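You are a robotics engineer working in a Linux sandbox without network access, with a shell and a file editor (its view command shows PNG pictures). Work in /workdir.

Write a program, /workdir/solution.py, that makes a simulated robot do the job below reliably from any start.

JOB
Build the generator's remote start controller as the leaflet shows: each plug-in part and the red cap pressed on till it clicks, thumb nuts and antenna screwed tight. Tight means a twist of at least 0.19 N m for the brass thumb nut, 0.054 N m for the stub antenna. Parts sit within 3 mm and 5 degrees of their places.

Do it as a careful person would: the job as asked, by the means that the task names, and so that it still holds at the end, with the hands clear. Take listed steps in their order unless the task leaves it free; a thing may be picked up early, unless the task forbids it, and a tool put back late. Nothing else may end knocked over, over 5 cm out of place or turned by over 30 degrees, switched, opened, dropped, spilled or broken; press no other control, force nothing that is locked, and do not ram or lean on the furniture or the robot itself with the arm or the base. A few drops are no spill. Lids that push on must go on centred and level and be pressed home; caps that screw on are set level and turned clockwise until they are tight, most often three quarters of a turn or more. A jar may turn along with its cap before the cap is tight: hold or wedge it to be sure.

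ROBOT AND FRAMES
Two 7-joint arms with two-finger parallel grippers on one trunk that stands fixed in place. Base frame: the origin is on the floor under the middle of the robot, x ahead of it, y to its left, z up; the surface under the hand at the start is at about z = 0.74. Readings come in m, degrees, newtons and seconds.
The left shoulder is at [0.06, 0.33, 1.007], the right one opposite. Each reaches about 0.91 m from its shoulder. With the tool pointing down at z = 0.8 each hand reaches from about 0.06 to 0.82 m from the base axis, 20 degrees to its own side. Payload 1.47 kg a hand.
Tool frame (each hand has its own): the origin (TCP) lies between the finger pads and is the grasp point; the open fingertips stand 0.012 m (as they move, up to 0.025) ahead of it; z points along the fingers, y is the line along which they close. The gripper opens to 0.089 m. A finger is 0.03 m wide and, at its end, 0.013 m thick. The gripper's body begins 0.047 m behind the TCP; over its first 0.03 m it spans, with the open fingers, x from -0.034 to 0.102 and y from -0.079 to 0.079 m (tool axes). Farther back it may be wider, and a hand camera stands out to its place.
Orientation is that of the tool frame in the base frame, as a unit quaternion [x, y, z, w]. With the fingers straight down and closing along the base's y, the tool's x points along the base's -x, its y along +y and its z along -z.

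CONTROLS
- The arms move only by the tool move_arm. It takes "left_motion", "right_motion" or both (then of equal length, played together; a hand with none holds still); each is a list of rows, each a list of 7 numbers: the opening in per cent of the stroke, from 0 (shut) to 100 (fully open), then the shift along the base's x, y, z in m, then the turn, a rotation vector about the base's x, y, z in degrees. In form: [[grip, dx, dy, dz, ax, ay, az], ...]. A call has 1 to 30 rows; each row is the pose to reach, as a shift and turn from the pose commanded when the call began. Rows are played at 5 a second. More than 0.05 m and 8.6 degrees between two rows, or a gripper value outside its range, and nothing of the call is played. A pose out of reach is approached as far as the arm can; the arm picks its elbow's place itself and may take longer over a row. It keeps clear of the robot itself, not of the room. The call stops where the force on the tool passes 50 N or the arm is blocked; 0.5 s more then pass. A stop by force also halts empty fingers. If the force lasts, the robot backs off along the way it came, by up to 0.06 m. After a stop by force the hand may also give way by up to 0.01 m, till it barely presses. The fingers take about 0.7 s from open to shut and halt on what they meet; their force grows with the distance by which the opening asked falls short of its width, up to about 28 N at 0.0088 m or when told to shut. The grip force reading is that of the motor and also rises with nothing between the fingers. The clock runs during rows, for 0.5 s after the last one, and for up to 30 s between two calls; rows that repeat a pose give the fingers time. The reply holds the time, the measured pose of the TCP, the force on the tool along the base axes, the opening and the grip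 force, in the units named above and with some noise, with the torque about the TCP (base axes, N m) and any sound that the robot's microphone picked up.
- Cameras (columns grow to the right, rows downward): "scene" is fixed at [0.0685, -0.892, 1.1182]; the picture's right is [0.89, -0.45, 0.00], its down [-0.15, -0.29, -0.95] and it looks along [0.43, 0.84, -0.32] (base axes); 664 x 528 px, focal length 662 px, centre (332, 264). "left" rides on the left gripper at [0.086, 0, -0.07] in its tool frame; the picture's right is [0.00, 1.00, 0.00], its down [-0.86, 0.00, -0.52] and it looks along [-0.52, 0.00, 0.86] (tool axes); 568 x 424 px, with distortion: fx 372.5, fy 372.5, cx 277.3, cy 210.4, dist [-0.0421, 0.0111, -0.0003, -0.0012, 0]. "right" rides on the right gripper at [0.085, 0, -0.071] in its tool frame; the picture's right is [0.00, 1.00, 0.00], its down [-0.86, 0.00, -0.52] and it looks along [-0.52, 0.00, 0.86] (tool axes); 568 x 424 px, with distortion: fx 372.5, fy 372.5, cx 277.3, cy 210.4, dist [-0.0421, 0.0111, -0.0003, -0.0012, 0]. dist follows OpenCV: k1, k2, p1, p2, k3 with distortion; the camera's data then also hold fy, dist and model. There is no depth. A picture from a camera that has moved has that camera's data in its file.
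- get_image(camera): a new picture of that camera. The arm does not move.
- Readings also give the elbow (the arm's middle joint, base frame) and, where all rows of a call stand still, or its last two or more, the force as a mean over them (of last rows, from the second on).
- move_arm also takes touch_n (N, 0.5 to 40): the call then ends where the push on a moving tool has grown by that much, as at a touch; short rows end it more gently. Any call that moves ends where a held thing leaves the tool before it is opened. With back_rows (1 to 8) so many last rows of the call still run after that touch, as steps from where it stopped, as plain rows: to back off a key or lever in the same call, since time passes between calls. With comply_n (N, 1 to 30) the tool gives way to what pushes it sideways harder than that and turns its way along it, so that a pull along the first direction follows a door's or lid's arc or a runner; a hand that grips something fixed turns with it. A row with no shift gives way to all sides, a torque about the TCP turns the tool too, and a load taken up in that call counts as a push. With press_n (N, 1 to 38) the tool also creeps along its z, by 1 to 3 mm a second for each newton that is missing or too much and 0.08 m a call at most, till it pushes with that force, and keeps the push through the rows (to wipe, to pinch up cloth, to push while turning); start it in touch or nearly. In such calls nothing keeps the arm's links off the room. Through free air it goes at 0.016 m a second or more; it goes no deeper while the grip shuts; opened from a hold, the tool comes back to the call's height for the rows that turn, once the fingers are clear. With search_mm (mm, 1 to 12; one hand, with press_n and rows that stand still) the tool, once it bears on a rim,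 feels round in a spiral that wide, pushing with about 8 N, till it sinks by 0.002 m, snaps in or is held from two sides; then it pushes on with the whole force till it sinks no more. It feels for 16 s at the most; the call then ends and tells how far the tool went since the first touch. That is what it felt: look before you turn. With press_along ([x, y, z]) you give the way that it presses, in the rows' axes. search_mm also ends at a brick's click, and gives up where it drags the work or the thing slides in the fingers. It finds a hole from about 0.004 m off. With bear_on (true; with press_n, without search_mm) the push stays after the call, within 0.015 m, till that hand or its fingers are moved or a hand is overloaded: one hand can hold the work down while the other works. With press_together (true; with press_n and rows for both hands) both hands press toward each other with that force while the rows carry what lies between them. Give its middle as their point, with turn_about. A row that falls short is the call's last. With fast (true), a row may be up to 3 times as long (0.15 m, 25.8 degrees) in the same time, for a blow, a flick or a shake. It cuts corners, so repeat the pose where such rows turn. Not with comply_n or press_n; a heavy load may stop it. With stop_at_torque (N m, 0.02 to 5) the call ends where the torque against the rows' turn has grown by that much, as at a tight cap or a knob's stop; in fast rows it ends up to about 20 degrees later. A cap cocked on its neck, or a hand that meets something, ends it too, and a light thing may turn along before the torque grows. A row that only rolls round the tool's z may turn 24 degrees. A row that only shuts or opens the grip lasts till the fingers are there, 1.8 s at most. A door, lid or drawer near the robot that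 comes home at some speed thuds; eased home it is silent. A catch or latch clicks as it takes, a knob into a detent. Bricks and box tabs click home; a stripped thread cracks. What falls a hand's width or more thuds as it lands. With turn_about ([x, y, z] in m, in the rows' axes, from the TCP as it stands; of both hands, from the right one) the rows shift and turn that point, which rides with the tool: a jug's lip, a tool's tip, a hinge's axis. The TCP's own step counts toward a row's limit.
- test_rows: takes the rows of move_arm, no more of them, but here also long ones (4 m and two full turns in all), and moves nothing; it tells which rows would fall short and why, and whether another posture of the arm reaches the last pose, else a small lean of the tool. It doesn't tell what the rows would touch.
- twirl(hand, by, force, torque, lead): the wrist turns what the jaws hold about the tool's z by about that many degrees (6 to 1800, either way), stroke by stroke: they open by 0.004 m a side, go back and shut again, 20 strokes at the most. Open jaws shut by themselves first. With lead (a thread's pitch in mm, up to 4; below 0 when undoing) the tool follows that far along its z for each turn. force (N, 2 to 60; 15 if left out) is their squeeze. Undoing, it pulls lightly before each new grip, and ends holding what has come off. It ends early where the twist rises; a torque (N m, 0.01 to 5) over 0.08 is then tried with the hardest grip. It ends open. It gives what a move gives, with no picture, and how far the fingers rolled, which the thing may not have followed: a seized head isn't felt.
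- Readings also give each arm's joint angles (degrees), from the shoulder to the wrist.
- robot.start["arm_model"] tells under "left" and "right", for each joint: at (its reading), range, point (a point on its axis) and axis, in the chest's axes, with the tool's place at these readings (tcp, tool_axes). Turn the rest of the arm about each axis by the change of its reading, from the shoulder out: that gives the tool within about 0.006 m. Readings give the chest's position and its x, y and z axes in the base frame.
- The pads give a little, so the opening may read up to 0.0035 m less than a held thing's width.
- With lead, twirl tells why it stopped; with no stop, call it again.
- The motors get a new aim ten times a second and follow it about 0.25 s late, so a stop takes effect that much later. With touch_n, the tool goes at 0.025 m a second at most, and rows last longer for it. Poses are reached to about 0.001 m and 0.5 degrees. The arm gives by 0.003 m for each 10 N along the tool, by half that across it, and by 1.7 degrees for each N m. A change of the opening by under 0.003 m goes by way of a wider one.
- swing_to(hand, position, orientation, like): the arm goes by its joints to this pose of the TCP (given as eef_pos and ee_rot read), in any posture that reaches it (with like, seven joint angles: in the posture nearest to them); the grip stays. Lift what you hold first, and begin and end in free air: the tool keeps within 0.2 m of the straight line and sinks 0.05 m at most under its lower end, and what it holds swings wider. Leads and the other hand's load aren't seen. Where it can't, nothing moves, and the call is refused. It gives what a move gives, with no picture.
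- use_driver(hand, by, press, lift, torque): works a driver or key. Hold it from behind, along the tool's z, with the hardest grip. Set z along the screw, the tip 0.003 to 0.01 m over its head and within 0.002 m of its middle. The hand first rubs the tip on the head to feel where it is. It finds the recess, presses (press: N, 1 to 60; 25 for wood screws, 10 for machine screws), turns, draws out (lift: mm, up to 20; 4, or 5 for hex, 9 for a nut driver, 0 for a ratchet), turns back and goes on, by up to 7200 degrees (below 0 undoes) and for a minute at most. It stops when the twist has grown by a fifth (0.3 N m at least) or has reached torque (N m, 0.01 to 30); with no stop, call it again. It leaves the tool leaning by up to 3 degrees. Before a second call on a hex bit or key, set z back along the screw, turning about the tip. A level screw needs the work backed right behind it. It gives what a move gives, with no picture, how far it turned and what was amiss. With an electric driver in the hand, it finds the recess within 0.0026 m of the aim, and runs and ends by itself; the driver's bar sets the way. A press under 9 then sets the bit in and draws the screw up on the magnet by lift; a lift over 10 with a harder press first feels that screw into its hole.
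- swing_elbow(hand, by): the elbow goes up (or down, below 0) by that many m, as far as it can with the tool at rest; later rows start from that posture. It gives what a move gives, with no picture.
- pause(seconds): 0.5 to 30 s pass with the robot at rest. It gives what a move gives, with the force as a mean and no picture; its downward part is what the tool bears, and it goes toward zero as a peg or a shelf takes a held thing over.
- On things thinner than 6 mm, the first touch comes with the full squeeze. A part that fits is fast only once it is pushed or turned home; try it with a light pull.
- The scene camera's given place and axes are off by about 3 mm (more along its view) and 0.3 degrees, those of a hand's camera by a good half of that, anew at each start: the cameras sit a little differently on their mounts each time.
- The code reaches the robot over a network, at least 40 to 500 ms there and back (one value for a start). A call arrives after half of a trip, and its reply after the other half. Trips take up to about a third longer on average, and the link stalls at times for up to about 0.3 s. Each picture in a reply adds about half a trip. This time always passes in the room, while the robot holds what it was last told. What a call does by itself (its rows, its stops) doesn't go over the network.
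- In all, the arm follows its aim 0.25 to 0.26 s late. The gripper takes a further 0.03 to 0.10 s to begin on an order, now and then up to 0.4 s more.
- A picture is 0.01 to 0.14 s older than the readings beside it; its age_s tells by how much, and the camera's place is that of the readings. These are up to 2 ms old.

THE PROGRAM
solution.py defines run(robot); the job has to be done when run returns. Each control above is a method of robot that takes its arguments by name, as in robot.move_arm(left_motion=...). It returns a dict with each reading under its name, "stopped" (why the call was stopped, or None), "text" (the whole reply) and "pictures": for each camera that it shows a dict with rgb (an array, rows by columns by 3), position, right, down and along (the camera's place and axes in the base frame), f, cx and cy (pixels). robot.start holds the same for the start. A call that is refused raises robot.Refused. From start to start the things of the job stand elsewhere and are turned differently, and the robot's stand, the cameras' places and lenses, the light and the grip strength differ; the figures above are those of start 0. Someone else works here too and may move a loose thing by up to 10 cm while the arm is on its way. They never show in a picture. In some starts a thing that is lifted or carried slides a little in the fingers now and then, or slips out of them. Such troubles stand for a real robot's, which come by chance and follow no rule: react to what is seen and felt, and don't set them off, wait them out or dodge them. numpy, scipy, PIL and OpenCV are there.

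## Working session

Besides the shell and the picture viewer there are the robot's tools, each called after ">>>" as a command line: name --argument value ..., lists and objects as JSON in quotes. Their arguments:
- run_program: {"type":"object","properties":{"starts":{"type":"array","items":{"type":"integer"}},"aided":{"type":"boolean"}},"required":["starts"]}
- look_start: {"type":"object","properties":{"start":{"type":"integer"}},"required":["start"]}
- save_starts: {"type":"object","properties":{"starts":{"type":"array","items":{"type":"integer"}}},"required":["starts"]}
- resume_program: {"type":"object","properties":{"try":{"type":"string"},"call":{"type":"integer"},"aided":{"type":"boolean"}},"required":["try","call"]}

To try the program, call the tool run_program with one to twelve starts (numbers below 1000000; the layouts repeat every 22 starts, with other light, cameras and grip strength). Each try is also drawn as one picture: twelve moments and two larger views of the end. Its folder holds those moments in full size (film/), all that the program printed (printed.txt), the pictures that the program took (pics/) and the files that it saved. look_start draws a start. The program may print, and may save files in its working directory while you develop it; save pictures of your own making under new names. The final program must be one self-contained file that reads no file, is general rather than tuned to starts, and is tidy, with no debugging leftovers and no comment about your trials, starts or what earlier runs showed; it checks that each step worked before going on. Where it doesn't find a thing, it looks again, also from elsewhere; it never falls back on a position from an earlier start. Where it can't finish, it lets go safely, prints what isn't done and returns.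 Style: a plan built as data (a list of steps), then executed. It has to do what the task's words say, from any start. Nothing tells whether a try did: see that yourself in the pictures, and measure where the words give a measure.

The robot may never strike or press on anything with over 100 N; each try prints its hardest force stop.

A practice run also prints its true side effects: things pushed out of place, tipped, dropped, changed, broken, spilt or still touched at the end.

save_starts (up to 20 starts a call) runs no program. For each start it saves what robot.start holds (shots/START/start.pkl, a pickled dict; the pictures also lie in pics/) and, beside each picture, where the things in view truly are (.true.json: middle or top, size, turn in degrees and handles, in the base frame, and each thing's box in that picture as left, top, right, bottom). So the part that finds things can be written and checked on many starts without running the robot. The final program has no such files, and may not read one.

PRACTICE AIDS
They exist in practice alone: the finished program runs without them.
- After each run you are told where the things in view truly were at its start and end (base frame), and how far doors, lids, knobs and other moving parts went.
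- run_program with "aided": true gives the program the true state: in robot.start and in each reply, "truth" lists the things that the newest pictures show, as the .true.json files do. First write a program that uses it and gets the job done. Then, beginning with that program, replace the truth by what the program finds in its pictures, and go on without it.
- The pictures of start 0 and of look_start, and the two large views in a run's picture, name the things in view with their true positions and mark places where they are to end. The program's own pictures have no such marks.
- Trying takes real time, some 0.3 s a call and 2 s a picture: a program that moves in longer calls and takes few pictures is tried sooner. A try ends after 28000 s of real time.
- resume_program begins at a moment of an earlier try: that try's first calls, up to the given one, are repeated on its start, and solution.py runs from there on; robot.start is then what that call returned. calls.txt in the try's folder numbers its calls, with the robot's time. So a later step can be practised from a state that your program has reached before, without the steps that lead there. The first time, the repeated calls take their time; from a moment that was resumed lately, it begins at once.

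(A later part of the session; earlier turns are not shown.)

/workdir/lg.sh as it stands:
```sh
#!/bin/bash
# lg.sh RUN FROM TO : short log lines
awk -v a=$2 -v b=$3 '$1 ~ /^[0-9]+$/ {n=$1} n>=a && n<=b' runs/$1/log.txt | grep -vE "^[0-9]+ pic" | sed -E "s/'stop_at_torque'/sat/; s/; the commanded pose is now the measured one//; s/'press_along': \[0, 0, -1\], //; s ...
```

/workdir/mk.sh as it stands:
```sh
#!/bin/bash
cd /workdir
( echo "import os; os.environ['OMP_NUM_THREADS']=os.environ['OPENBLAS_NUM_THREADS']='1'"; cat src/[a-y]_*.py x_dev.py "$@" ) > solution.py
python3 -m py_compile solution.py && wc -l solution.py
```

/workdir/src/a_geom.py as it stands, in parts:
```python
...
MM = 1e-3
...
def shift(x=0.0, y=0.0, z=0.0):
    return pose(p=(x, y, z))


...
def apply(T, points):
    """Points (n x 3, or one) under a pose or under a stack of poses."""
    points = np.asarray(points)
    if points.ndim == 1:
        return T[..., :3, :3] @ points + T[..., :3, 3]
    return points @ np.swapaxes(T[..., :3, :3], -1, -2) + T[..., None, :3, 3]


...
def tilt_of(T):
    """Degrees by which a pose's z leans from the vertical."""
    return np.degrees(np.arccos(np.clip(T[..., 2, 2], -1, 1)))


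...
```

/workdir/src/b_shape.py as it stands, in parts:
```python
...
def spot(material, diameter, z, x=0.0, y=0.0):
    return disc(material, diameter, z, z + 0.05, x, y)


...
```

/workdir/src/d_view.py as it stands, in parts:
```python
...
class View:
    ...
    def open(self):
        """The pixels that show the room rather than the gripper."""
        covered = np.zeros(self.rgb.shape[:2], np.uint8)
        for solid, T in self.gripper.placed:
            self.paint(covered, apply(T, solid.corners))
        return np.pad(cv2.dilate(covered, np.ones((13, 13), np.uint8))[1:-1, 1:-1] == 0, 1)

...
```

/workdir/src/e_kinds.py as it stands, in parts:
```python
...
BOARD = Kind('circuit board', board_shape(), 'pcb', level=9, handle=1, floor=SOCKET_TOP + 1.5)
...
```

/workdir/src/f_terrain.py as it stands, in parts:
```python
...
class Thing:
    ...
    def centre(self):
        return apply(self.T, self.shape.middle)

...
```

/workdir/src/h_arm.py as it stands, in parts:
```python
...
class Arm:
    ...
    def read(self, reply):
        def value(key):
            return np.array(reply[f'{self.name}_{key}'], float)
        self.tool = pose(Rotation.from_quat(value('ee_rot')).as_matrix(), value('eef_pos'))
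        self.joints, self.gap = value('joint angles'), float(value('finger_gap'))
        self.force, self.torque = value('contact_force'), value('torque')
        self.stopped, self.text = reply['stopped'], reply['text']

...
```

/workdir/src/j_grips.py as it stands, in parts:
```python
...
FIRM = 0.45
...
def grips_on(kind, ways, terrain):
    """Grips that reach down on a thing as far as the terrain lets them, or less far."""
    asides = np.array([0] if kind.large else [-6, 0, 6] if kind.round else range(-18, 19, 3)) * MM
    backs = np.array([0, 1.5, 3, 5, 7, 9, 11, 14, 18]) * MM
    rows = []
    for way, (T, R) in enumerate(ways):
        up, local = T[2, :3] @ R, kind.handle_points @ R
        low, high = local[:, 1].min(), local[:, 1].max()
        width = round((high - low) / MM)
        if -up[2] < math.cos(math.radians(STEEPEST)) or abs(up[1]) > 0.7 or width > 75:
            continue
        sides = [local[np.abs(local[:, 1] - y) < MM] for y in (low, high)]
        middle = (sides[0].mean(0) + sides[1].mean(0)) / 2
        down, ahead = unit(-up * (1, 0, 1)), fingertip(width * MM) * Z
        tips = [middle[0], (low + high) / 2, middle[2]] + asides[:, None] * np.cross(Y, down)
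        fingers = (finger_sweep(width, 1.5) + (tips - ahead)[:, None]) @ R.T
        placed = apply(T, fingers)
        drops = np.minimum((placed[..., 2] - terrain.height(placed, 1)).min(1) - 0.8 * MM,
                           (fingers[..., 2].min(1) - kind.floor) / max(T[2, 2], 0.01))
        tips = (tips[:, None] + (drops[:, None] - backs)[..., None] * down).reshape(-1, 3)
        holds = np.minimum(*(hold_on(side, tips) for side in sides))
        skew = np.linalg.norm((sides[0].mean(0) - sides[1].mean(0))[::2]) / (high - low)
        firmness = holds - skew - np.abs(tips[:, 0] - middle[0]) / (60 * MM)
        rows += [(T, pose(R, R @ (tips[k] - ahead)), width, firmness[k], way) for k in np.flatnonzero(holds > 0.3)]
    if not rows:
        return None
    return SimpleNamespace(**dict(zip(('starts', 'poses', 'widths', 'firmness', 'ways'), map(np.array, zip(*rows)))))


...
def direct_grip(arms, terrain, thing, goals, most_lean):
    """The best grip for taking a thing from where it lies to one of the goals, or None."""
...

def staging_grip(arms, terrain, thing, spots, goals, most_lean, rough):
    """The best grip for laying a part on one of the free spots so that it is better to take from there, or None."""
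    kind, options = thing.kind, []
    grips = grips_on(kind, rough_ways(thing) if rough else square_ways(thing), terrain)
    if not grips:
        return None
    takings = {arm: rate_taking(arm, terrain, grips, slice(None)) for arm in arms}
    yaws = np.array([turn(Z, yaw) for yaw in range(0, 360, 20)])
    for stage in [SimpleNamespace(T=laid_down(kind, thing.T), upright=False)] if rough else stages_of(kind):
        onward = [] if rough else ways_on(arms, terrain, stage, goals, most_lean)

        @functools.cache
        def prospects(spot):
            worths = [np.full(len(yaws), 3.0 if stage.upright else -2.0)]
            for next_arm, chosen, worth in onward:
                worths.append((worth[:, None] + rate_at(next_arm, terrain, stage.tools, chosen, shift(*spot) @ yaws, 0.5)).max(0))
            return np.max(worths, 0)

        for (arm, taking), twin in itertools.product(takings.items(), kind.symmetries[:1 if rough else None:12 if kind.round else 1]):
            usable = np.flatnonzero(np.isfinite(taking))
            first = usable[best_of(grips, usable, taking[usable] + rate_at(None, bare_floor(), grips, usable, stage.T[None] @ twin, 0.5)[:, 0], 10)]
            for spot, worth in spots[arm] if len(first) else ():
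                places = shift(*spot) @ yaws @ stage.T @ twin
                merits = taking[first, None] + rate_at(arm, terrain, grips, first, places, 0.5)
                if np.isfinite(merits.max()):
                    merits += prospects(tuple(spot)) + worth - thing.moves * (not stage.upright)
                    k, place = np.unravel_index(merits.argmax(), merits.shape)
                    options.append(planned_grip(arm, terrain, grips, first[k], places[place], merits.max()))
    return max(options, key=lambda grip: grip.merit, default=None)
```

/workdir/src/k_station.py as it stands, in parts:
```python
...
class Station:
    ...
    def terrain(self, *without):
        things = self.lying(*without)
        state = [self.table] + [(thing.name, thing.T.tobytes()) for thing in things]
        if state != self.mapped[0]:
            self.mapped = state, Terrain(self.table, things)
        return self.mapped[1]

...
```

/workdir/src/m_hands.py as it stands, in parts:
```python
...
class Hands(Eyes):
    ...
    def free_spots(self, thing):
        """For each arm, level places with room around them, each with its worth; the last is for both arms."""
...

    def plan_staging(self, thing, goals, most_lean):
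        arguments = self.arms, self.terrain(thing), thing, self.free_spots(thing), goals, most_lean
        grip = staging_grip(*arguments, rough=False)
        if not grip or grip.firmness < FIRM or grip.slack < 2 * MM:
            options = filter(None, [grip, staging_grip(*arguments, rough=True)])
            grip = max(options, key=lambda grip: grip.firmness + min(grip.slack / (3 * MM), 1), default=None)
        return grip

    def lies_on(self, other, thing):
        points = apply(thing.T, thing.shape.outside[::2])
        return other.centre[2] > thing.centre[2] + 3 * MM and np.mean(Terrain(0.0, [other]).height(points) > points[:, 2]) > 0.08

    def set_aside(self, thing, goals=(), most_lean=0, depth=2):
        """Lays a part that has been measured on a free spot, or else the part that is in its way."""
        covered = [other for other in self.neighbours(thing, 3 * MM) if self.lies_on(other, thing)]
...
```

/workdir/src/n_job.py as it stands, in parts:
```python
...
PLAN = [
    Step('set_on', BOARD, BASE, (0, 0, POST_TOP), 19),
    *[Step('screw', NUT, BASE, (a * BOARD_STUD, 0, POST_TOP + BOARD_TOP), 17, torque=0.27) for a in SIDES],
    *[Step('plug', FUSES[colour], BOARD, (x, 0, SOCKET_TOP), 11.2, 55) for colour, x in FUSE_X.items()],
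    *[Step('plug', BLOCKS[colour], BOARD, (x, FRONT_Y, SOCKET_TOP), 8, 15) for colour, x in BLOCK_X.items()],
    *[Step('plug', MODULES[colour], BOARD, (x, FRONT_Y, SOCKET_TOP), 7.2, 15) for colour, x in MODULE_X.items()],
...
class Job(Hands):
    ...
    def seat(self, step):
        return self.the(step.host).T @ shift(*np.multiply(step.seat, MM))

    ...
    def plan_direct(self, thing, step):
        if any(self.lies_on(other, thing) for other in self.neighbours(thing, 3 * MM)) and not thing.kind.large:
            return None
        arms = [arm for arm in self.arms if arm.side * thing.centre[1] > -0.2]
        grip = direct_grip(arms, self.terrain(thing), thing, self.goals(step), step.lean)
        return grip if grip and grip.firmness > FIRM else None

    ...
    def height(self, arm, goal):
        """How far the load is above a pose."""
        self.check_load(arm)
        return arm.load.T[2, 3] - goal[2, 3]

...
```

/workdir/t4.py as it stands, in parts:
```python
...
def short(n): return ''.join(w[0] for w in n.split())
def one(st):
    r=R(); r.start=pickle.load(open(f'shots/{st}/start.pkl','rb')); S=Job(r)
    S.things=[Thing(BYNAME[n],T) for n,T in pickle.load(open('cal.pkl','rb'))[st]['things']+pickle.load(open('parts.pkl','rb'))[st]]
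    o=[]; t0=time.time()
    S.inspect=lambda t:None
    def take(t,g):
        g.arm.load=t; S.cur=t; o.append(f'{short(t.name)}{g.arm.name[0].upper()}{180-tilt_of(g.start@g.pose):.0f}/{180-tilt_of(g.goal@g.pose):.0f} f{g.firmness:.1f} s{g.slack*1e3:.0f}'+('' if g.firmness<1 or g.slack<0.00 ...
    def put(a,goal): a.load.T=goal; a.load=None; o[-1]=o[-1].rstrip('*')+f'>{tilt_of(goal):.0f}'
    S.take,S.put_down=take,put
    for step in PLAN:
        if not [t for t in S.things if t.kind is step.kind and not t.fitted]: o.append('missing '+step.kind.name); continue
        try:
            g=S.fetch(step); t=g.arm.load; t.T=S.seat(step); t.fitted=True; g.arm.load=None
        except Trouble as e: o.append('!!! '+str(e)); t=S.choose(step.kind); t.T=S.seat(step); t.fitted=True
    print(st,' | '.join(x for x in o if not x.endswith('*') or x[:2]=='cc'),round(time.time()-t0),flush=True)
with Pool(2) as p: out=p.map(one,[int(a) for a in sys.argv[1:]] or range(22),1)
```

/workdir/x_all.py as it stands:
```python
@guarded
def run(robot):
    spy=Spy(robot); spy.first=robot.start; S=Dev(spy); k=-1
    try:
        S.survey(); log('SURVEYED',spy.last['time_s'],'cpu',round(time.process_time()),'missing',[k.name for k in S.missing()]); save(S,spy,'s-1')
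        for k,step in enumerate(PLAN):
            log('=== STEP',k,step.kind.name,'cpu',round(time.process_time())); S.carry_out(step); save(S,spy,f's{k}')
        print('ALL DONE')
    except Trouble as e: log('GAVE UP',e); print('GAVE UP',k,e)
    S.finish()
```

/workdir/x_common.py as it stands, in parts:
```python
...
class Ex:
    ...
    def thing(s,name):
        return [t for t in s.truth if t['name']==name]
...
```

```bash
cd /workdir; python3 - <<'E'
def sub(f,a,b):
    s=open(f).read(); assert s.count(a)==1,(f,a,s.count(a)); open(f,'w').write(s.replace(a,b))
def between(f,a,b,new):
    s=open(f).read(); i=s.index(a); j=s.index(b,i) if b else len(s); open(f,'w').write(s[:i]+new+s[j:])
f='src/j_grips.py'
sub(f,"[-6, 0, 6] if kind.round","[-9, -4.5, 0, 4.5, 9] if kind.round")
sub(f,"most_lean, rough):\n    \"\"\"The best grip for laying a part on one of the free spots so that it is better to take from there, or None.\"\"\"",
 "most_lean, rough=False, gap=0.0):\n    \"\"\"The best grip for laying a part on one of the free spots so that it is better to take from there, or None.\n\n    A rough grip lays it down as it lay; with a gap it is let go that far above the spot.\"\"\"")
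sub(f,"usable, stage.T[None] @ twin, 0.5)[:, 0], 10)]","usable, laid[None], 0.5)[:, 0], 10)]")
sub(f,"            usable = np.flatnonzero(np.isfinite(taking))\n","            usable, laid = np.flatnonzero(np.isfinite(taking)), shift(z=gap) @ stage.T @ twin\n")
sub(f,"places = shift(*spot) @ yaws @ stage.T @ twin","places = shift(*spot) @ yaws @ laid")
f='src/m_hands.py'
between(f,"    def plan_staging","    def lies_on",'''    def plan_staging(self, thing, goals, most_lean):
        def safety(grip):
            return min(grip.firmness, 1) + min(grip.slack / (3 * MM), 1) if grip else 0

        plan = functools.partial(staging_grip, self.arms, self.terrain(thing), thing, self.free_spots(thing), goals, most_lean)
        grip = plan()
        for gap in (4, 8, 13) if tilt_of(thing.T) > 135 else ():
            if safety(grip) < 1.75:
                grip = max(grip, plan(gap=gap * MM), key=safety)
        if not grip or grip.firmness < FIRM or grip.slack < 2 * MM:
            grip = max(grip, plan(rough=True), key=safety)
        return grip

''')
sub('src/n_job.py',"""        arms = [arm for arm in self.arms if arm.side * thing.centre[1] > -0.2]
        grip = direct_grip(arms,""","        grip = direct_grip(self.arms,")
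s=open('t4.py').read()
s=s.replace("def put(a,goal): a.load.T=goal; a.load=None; o[-1]=o[-1].rstrip('*')+f'>{tilt_of(goal):.0f}'",
"""def put(a,goal):
        h=apply(goal,a.load.shape.corners)[:,2].min(); t=a.load; h-=S.terrain(t).height(apply(goal,t.shape.middle)); t.T=shift(z=-h)@goal; a.load=None
        o[-1]=o[-1].rstrip('*')+f'>{tilt_of(goal):.0f}'+(f'^{h*1e3:.0f}' if h>0.001 else '')""")
s=s.replace("    print(st,' | '.join(x for x in o if not x.endswith('*') or x[:2]=='cc')","    print(st,'|'.join(x for x in o if not x.endswith('*') and re.match(os.environ.get('ONLY',''),x))")
s=s.replace("    for step in PLAN:\n","    for step in PLAN:\n        if not re.match(os.environ.get('ONLY',''),short(step.kind.name)) and step.kind is not BOARD:\n            for t in [t for t in S.things if t.kind is step.kind and not t.fitted][:1]: t.T=S.seat(step); t.fitted=True\n            continue\n")
open('t4.py','w').write(s)
E
(ONLY='btn|rtm|!' python3 t4.py 10 13 16 5;  ONLY='.bf|!' python3 t4.py 0 5 15 ) 2>&1 | cut -c1-420
```

```text
10 btnR0/0 f1.7 s6>0|btnL60/30 f0.8 s6>90^8|btnL60/30 f0.9 s6>0 75
13 btnL10/10 f1.7 s6>0|btnL60/30 f0.7 s6>90^8|btnL60/30 f0.9 s6>0|btnL60/30 f0.8 s6>90^8|btnL60/30 f0.9 s6>0 76
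16 rtmL0/0 f0.9 s6>178|rtmL38/61 f0.5 s6>79^4|rtmR49/30 f1.6 s6>0 48
5 btnR0/0 f1.7 s6>0|rtmR0/0 f1.7 s6>0|btnL36/0 f0.9 s5|btnR60/30 f0.8 s6>90^8|btnL60/30 f0.9 s6>0 56
0 ybfL62/25 f0.5 s6|gbfL57/30 f0.8 s5|rbfL62/25 f0.5 s6|bbfR0/0 f0.8 s5>87|bbfR2/2 f1.3 s6>87|bbfL62/25 f0.6 s6 28
5 ybfL42/42 f0.7 s6>87|ybfR62/25 f0.6 s6|gbfR47/40 f0.6 s6|rbfR52/35 f0.8 s6|bbfR0/0 f0.9 s6>87|bbfL62/25 f0.6 s6 40
15 ybfR0/0 f0.8 s6>87|ybfR57/30 f0.8 s6|gbfR57/30 f0.9 s2|rbfR2/2 f1.3 s6>87|rbfR62/25 f0.6 s6|bbfL0/0 f0.8 s6>87|bbfL2/2 f1.3 s6>87|bbfR62/25 f0.6 s6 27
```

```bash
cd /workdir; ./mk.sh x_all.py; (for i in $(seq 1 200); do free -m | awk 'NR==2{print $3}'; sleep 20; done > mem.txt 2>&1 &)
```

```text
2385 solution.py
```

>>> run_program --starts '[132,133,134,135,136,137]' --aided true

```text
start 132: the program ran to its end; ended at 1517 s after 622 calls; force stops 1, the hardest at 50 N; side effects: none; picture: runs/021_start132/film.png
truly, at the start (base frame, m): circuit board middle [0.454, 0.464, 0.755], turned -179.0 degrees; clear cover middle [0.725, 0.062, 0.785], turned -87.0 degrees; cube relay middle [0.647, -0.394, 0.76], turned -2.0 degrees; cube relay middle [0.721, -0.15, 0.76], turned -165.0 degrees; cube relay middle [0.615, 0.061, 0.754], turned 87.0 degrees; cube relay middle [0.502, -0.438, 0.76], turned 30.0 degrees; yellow blade fuse middle [0.377, -0.125, 0.744], turned -155.0 degrees; green blade fuse middle [0.672, -0.228, 0.744], turned 120.0 degrees; red blade fuse middle [0.383, -0.293, 0.744], turned -179.0 degrees; blue blade fuse middle [0.468, -0.409, 0.744], turned -158.0 degrees; green terminal block middle [0.715, -0.227, 0.753], turned 114.0 degrees; orange terminal block middle [0.709, -0.306, 0.753], turned -39.0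 degrees; blue wireless module middle [0.404, -0.443, 0.75], turned -158.0 degrees; red timer module middle [0.659, -0.346, 0.75], turned -101.0 degrees; red mushroom cap middle [0.736, 0.469, 0.752], turned 96.0 degrees; brass thumb nut middle [0.661, 0.326, 0.766], turned 41.0 degrees
truly, at the end (base frame, m): circuit board middle [0.494, 0.049, 0.783], turned -90.0 degrees; clear cover middle [0.725, 0.062, 0.785], turned -87.0 degrees; cube relay middle [0.647, -0.394, 0.76], turned -2.0 degrees; cube relay middle [0.721, -0.15, 0.76], turned -165.0 degrees; cube relay middle [0.615, 0.061, 0.754], turned 87.0 degrees; cube relay middle [0.502, -0.438, 0.76], turned 30.0 degrees; yellow blade fuse middle [0.377, -0.125, 0.744], turned -155.0 degrees; green blade fuse middle [0.672, -0.228, 0.744], turned 120.0 degrees; red blade fuse middle [0.383, -0.293, 0.744], turned -179.0 degrees; blue blade fuse middle [0.468, -0.409, 0.744], turned -158.0 degrees; green terminal block middle [0.715, -0.227, 0.753], turned 114.0 degrees; orange terminal block middle [0.709, -0.306, 0.753], turned -39.0 degrees; blue wireless module middle [0.404, -0.443, 0.75], turned -158.0 degrees; red timer module middle [0.659, -0.346, 0.75], turned -101.0 degrees; stub antenna middle [0.669, 0.423, 0.8], turned -88.0 degrees; red mushroom cap middle [0.736, 0.469, 0.752], turned 96.0 degrees
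brass thumb nut: the brass thumb nut did not get tight
brass thumb nut: the brass thumb nut is not where it was
brass thumb nut: the brass thumb nut is not where it was
brass thumb nut: the left arm did not get where it was sent
brass thumb nut: the brass thumb nut is not where it was
brass thumb nut: the brass thumb nut is not where it was
brass thumb nut: the brass thumb nut could not be laid so as to be gripped
brass thumb nut: the brass thumb nut could not be laid so as to be gripped
GAVE UP 1 the brass thumb nut could not be laid so as to be gripped

start 133: the program ran to its end; ended at 1317 s after 548 calls; force stops 7, the hardest at 50 N; side effects: none; picture: runs/021_start133/film.png
truly, at the start (base frame, m): circuit board middle [0.459, 0.361, 0.755], turned -82.0 degrees; clear cover middle [0.719, 0.037, 0.785], turned -91.0 degrees; cube relay middle [0.733, -0.246, 0.76], turned -13.0 degrees; cube relay middle [0.649, -0.357, 0.76], turned 178.0 degrees; cube relay middle [0.412, -0.141, 0.76], turned 11.0 degrees; cube relay middle [0.453, -0.424, 0.76], turned -82.0 degrees; yellow blade fuse middle [0.681, -0.283, 0.744], turned 121.0 degrees; green blade fuse middle [0.379, -0.234, 0.752], turned -169.0 degrees; red blade fuse middle [0.557, -0.47, 0.744], turned -69.0 degrees; blue blade fuse middle [0.53, -0.148, 0.744], turned -90.0 degrees; green terminal block middle [0.379, -0.375, 0.753], turned -165.0 degrees; orange terminal block middle [0.511, -0.448, 0.753], turned -87.0 degrees; blue wireless module middle [0.671, -0.215, 0.75], turned 135.0 degrees; red timer module middle [0.358, -0.252, 0.75], turned 99.0 degrees; brass thumb nut middle [0.562, 0.525, 0.747], turned 163.0 degrees; brass thumb nut middle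 [0.432, 0.087, 0.765], turned -136.0 degrees
truly, at the end (base frame, m): circuit board middle [0.496, 0.05, 0.783], turned -90.0 degrees; clear cover middle [0.719, 0.037, 0.785], turned -91.0 degrees; cube relay middle [0.733, -0.246, 0.76], turned -13.0 degrees; cube relay middle [0.649, -0.357, 0.76], turned 178.0 degrees; cube relay middle [0.412, -0.141, 0.76], turned 11.0 degrees; cube relay middle [0.453, -0.424, 0.76], turned -82.0 degrees; yellow blade fuse middle [0.681, -0.283, 0.744], turned 121.0 degrees; green blade fuse middle [0.379, -0.234, 0.752], turned -169.0 degrees; red blade fuse middle [0.557, -0.47, 0.744], turned -69.0 degrees; blue blade fuse middle [0.53, -0.148, 0.744], turned -90.0 degrees; green terminal block middle [0.379, -0.375, 0.753], turned -165.0 degrees; orange terminal block middle [0.511, -0.448, 0.753], turned -87.0 degrees; blue wireless module middle [0.671, -0.215, 0.75], turned 135.0 degrees; red timer module middle [0.358, -0.252, 0.75], turned 99.0 degrees; stub antenna middle [0.675, 0.398, 0.8], turned -96.0 degrees; red mushroom cap middle [0.753, 0.433, 0.752], turned -77.0 degrees
circuit board: the circuit board is not where it was
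brass thumb nut: the brass thumb nut did not get tight
brass thumb nut: the brass thumb nut is not where it was
brass thumb nut: the brass thumb nut is not where it was
brass thumb nut: the brass thumb nut is not where it was
brass thumb nut: the left arm did not get where it was sent
brass thumb nut: the brass thumb nut is not where it was
brass thumb nut: the left arm did not get where it was sent
brass thumb nut: the brass thumb nut is not where it was
GAVE UP 1 the brass thumb nut is not where it was

start 134: the program ran to its end; ended at 1010 s after 389 calls; force stops 3, the hardest at 50 N; side effects: none; picture: runs/021_start134/film.png
truly, at the start (base frame, m): circuit board middle [0.443, 0.265, 0.755], turned -92.0 degrees; clear cover middle [0.72, -0.045, 0.785], turned -92.0 degrees; cube relay middle [0.672, -0.392, 0.76], turned -94.0 degrees; cube relay middle [0.728, -0.353, 0.76], turned -128.0 degrees; cube relay middle [0.664, -0.48, 0.751], turned -98.0 degrees; cube relay middle [0.517, -0.541, 0.76], turned 149.0 degrees; yellow blade fuse middle [0.517, -0.24, 0.744], turned -14.0 degrees; green blade fuse middle [0.421, -0.514, 0.744], turned -78.0 degrees; red blade fuse middle [0.76, -0.284, 0.744], turned 174.0 degrees; blue blade fuse middle [0.588, -0.57, 0.744], turned 73.0 degrees; green terminal block middle [0.613, -0.11, 0.749], turned -52.0 degrees; orange terminal block middle [0.657, -0.293, 0.753], turned -7.0 degrees; blue wireless module middle [0.667, -0.247, 0.75], turned -147.0 degrees; red timer module middle [0.364, -0.519, 0.75], turned -90.0 degrees; stub antenna middle [0.666, 0.374, 0.8], turned -92.0 degrees; red mushroom cap middle [0.633, 0.305, 0.77], turned -72.0 degrees
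truly, at the end (base frame, m): circuit board middle [0.494, -0.051, 0.783], turned -90.0 degrees; clear cover middle [0.72, -0.045, 0.785], turned -92.0 degrees; cube relay middle [0.672, -0.392, 0.76], turned -94.0 degrees; cube relay middle [0.728, -0.353, 0.76], turned -128.0 degrees; cube relay middle [0.664, -0.48, 0.751], turned -98.0 degrees; cube relay middle [0.517, -0.541, 0.76], turned 149.0 degrees; yellow blade fuse middle [0.517, -0.24, 0.744], turned -14.0 degrees; green blade fuse middle [0.421, -0.514, 0.744], turned -78.0 degrees; red blade fuse middle [0.76, -0.284, 0.744], turned 174.0 degrees; blue blade fuse middle [0.588, -0.57, 0.744], turned 73.0 degrees; green terminal block middle [0.613, -0.11, 0.749], turned -52.0 degrees; orange terminal block middle [0.657, -0.293, 0.753], turned -7.0 degrees; blue wireless module middle [0.667, -0.247, 0.75], turned -147.0 degrees; red timer module middle [0.364, -0.519, 0.75], turned -90.0 degrees; stub antenna middle [0.666, 0.374, 0.8], turned -92.0 degrees; red mushroom cap middle [0.633, 0.305, 0.77], turned -72.0 degrees
brass thumb nut: the brass thumb nut did not get tight
brass thumb nut: the brass thumb nut is not where it was
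brass thumb nut: the brass thumb nut is not where it was
brass thumb nut: the brass thumb nut is not where it was
brass thumb nut: the brass thumb nut is not where it was
brass thumb nut: the left arm did not get where it was sent
brass thumb nut: the brass thumb nut is not where it was
brass thumb nut: the brass thumb nut is not where it was
GAVE UP 2 the brass thumb nut is not where it was

start 135: the program ran to its end; ended at 659 s after 307 calls; force stops 3, the hardest at 63 N; side effects: none; picture: runs/021_start135/film.png
truly, at the start (base frame, m): circuit board middle [0.511, 0.363, 0.755], turned -88.0 degrees; clear cover middle [0.777, 0.017, 0.785], turned -92.0 degrees; cube relay middle [0.457, -0.127, 0.772], turned -153.0 degrees; cube relay middle [0.419, -0.451, 0.76], turned 60.0 degrees; cube relay middle [0.55, -0.467, 0.76], turned 74.0 degrees; cube relay middle [0.666, -0.076, 0.751], turned 53.0 degrees; yellow blade fuse middle [0.701, -0.242, 0.744], turned 6.0 degrees; green blade fuse middle [0.651, -0.027, 0.753], turned -180.0 degrees; red blade fuse middle [0.428, -0.368, 0.744], turned -121.0 degrees; blue blade fuse middle [0.798, -0.32, 0.744], turned 150.0 degrees; green terminal block middle [0.595, -0.198, 0.753], turned 112.0 degrees; orange terminal block middle [0.699, -0.152, 0.751], turned -45.0 degrees; blue wireless module middle [0.683, -0.487, 0.75], turned -104.0 degrees; red timer module middle [0.7, -0.377, 0.752], turned 66.0 degrees; stub antenna middle [0.731, 0.386, 0.8], turned -80.0 degrees; red mushroom cap middle [0.58, 0.146, 0.764], turned 17.0 degrees
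truly, at the end (base frame, m): circuit board middle [0.546, -0.001, 0.783], turned -90.0 degrees; clear cover middle [0.777, 0.017, 0.785], turned -92.0 degrees; cube relay middle [0.457, -0.127, 0.772], turned -153.0 degrees; cube relay middle [0.419, -0.451, 0.76], turned 60.0 degrees; cube relay middle [0.55, -0.467, 0.76], turned 74.0 degrees; cube relay middle [0.666, -0.076, 0.751], turned 53.0 degrees; yellow blade fuse middle [0.701, -0.242, 0.744], turned 6.0 degrees; red blade fuse middle [0.428, -0.368, 0.744], turned -121.0 degrees; blue blade fuse middle [0.798, -0.32, 0.744], turned 150.0 degrees; green terminal block middle [0.595, -0.198, 0.753], turned 112.0 degrees; orange terminal block middle [0.699, -0.152, 0.751], turned -45.0 degrees; blue wireless module middle [0.683, -0.487, 0.75], turned -104.0 degrees; red timer module middle [0.7, -0.377, 0.752], turned 66.0 degrees; stub antenna middle [0.731, 0.386, 0.8], turned -80.0 degrees; red mushroom cap middle [0.58, 0.146, 0.764], turned 17.0 degrees; brass thumb nut middle [0.545, 0.087, 0.784], turned -14.0 degrees
brass thumb nut: the brass thumb nut did not get tight
brass thumb nut: the left arm did not get where it was sent
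brass thumb nut: the brass thumb nut is not where it was
brass thumb nut: the brass thumb nut did not find its seat
brass thumb nut: the left arm did not get where it was sent
brass thumb nut: the brass thumb nut is not where it was
brass thumb nut: the brass thumb nut did not find its seat
brass thumb nut: there is no clear way
GAVE UP 1 there is no clear way

start 136: the program ran to its end; ended at 1408 s after 487 calls; force stops 1, the hardest at 50 N; side effects: none; picture: runs/021_start136/film.png
truly, at the start (base frame, m): circuit board middle [0.475, 0.325, 0.755], turned -90.0 degrees; clear cover middle [0.707, 0.0, 0.785], turned -88.0 degrees; cube relay middle [0.576, -0.49, 0.76], turned 39.0 degrees; cube relay middle [0.705, -0.258, 0.76], turned -153.0 degrees; cube relay middle [0.769, -0.219, 0.76], turned -137.0 degrees; cube relay middle [0.444, -0.487, 0.76], turned -16.0 degrees; yellow blade fuse middle [0.556, -0.546, 0.744], turned 131.0 degrees; green blade fuse middle [0.726, -0.38, 0.744], turned -82.0 degrees; red blade fuse middle [0.553, -0.179, 0.753], turned 85.0 degrees; blue blade fuse middle [0.644, -0.355, 0.744], turned 101.0 degrees; green terminal block middle [0.386, -0.192, 0.753], turned -177.0 degrees; orange terminal block middle [0.417, -0.138, 0.765], turned 39.0 degrees; blue wireless module middle [0.372, -0.374, 0.755], turned -1.0 degrees; red timer module middle [0.727, -0.312, 0.75], turned -160.0 degrees; stub antenna middle [0.674, 0.424, 0.8], turned -82.0 degrees; red mushroom cap middle [0.559, 0.16, 0.764], turned 140.0 degrees
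truly, at the end (base frame, m): circuit board middle [0.496, 0.001, 0.783], turned -90.0 degrees; clear cover middle [0.707, 0.0, 0.785], turned -88.0 degrees; cube relay middle [0.575, -0.503, 0.76], turned 32.0 degrees; cube relay middle [0.705, -0.258, 0.76], turned -153.0 degrees; cube relay middle [0.769, -0.219, 0.76], turned -137.0 degrees; cube relay middle [0.444, -0.487, 0.76], turned -16.0 degrees; yellow blade fuse middle [0.496, 0.059, 0.79], turned 90.0 degrees; green blade fuse middle [0.509, 0.033, 0.788], turned -114.0 degrees; red blade fuse middle [0.553, -0.179, 0.753], turned 85.0 degrees; blue blade fuse middle [0.644, -0.355, 0.744], turned 101.0 degrees; green terminal block middle [0.386, -0.192, 0.753], turned -177.0 degrees; orange terminal block middle [0.417, -0.138, 0.765], turned 39.0 degrees; blue wireless module middle [0.372, -0.374, 0.755], turned -1.0 degrees; red timer module middle [0.78, -0.328, 0.75], turned -160.0 degrees; stub antenna middle [0.674, 0.424, 0.8], turned -82.0 degrees; red mushroom cap middle [0.559, 0.16, 0.764], turned 140.0 degrees
yellow blade fuse: the yellow blade fuse is not where it was
green blade fuse: the green blade fuse is not where it was
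green blade fuse: the green blade fuse is not where it was
green blade fuse: the green blade fuse is not where it was
green blade fuse: the green blade fuse is not where it was
green blade fuse: the green blade fuse is not where it was
green blade fuse: the green blade fuse is not where it was
green blade fuse: the green blade fuse is not where it was
green blade fuse: the green blade fuse is not where it was
GAVE UP 4 the green blade fuse is not where it was

start 137: the program ran to its end; ended at 2740 s after 1088 calls; force stops 2, the hardest at 50 N; side effects: none; picture: runs/021_start137/film.png
truly, at the start (base frame, m): circuit board middle [0.442, 0.459, 0.755], turned -92.0 degrees; clear cover middle [0.706, 0.1, 0.785], turned -93.0 degrees; cube relay middle [0.614, -0.385, 0.754], turned 179.0 degrees; cube relay middle [0.473, -0.1, 0.76], turned -94.0 degrees; cube relay middle [0.655, -0.314, 0.76], turned -176.0 degrees; cube relay middle [0.365, -0.215, 0.76], turned 170.0 degrees; yellow blade fuse middle [0.757, -0.154, 0.744], turned 109.0 degrees; green blade fuse middle [0.684, -0.096, 0.744], turned -82.0 degrees; red blade fuse middle [0.696, -0.245, 0.744], turned -169.0 degrees; blue blade fuse middle [0.388, -0.086, 0.75], turned 77.0 degrees; green terminal block middle [0.779, -0.173, 0.753], turned -3.0 degrees; orange terminal block middle [0.642, -0.188, 0.753], turned -90.0 degrees; blue wireless module middle [0.376, -0.165, 0.75], turned -137.0 degrees; red timer module middle [0.54, -0.03, 0.762], turned 67.0 degrees; stub antenna middle [0.678, 0.479, 0.8], turned -90.0 degrees; red mushroom cap middle [0.772, 0.306, 0.752], turned -71.0 degrees
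truly, at the end (base frame, m): circuit board middle [0.496, 0.1, 0.783], turned -90.0 degrees; clear cover middle [0.706, 0.1, 0.785], turned -93.0 degrees; cube relay middle [0.614, -0.385, 0.754], turned 179.0 degrees; cube relay middle [0.473, -0.1, 0.76], turned -94.0 degrees; cube relay middle [0.655, -0.314, 0.76], turned -176.0 degrees; cube relay middle [0.365, -0.215, 0.76], turned 170.0 degrees; yellow blade fuse middle [0.757, -0.154, 0.744], turned 109.0 degrees; green blade fuse middle [0.684, -0.096, 0.744], turned -82.0 degrees; red blade fuse middle [0.696, -0.245, 0.744], turned -169.0 degrees; blue blade fuse middle [0.388, -0.086, 0.75], turned 77.0 degrees; green terminal block middle [0.779, -0.173, 0.753], turned -3.0 degrees; orange terminal block middle [0.642, -0.188, 0.753], turned -90.0 degrees; blue wireless module middle [0.376, -0.165, 0.75], turned -137.0 degrees; red timer module middle [0.521, -0.42, 0.75], turned 0.0 degrees; stub antenna middle [0.678, 0.479, 0.8], turned -90.0 degrees; red mushroom cap middle [0.772, 0.306, 0.752], turned -71.0 degrees
brass thumb nut: the brass thumb nut did not get tight
brass thumb nut: the brass thumb nut is not where it was
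brass thumb nut: the brass thumb nut is not where it was
brass thumb nut: the brass thumb nut could not be laid so as to be gripped
brass thumb nut: the brass thumb nut could not be laid so as to be gripped
brass thumb nut: the brass thumb nut could not be laid so as to be gripped
brass thumb nut: the brass thumb nut could not be laid so as to be gripped
brass thumb nut: the brass thumb nut could not be laid so as to be gripped
GAVE UP 2 the brass thumb nut could not be laid so as to be gripped
```

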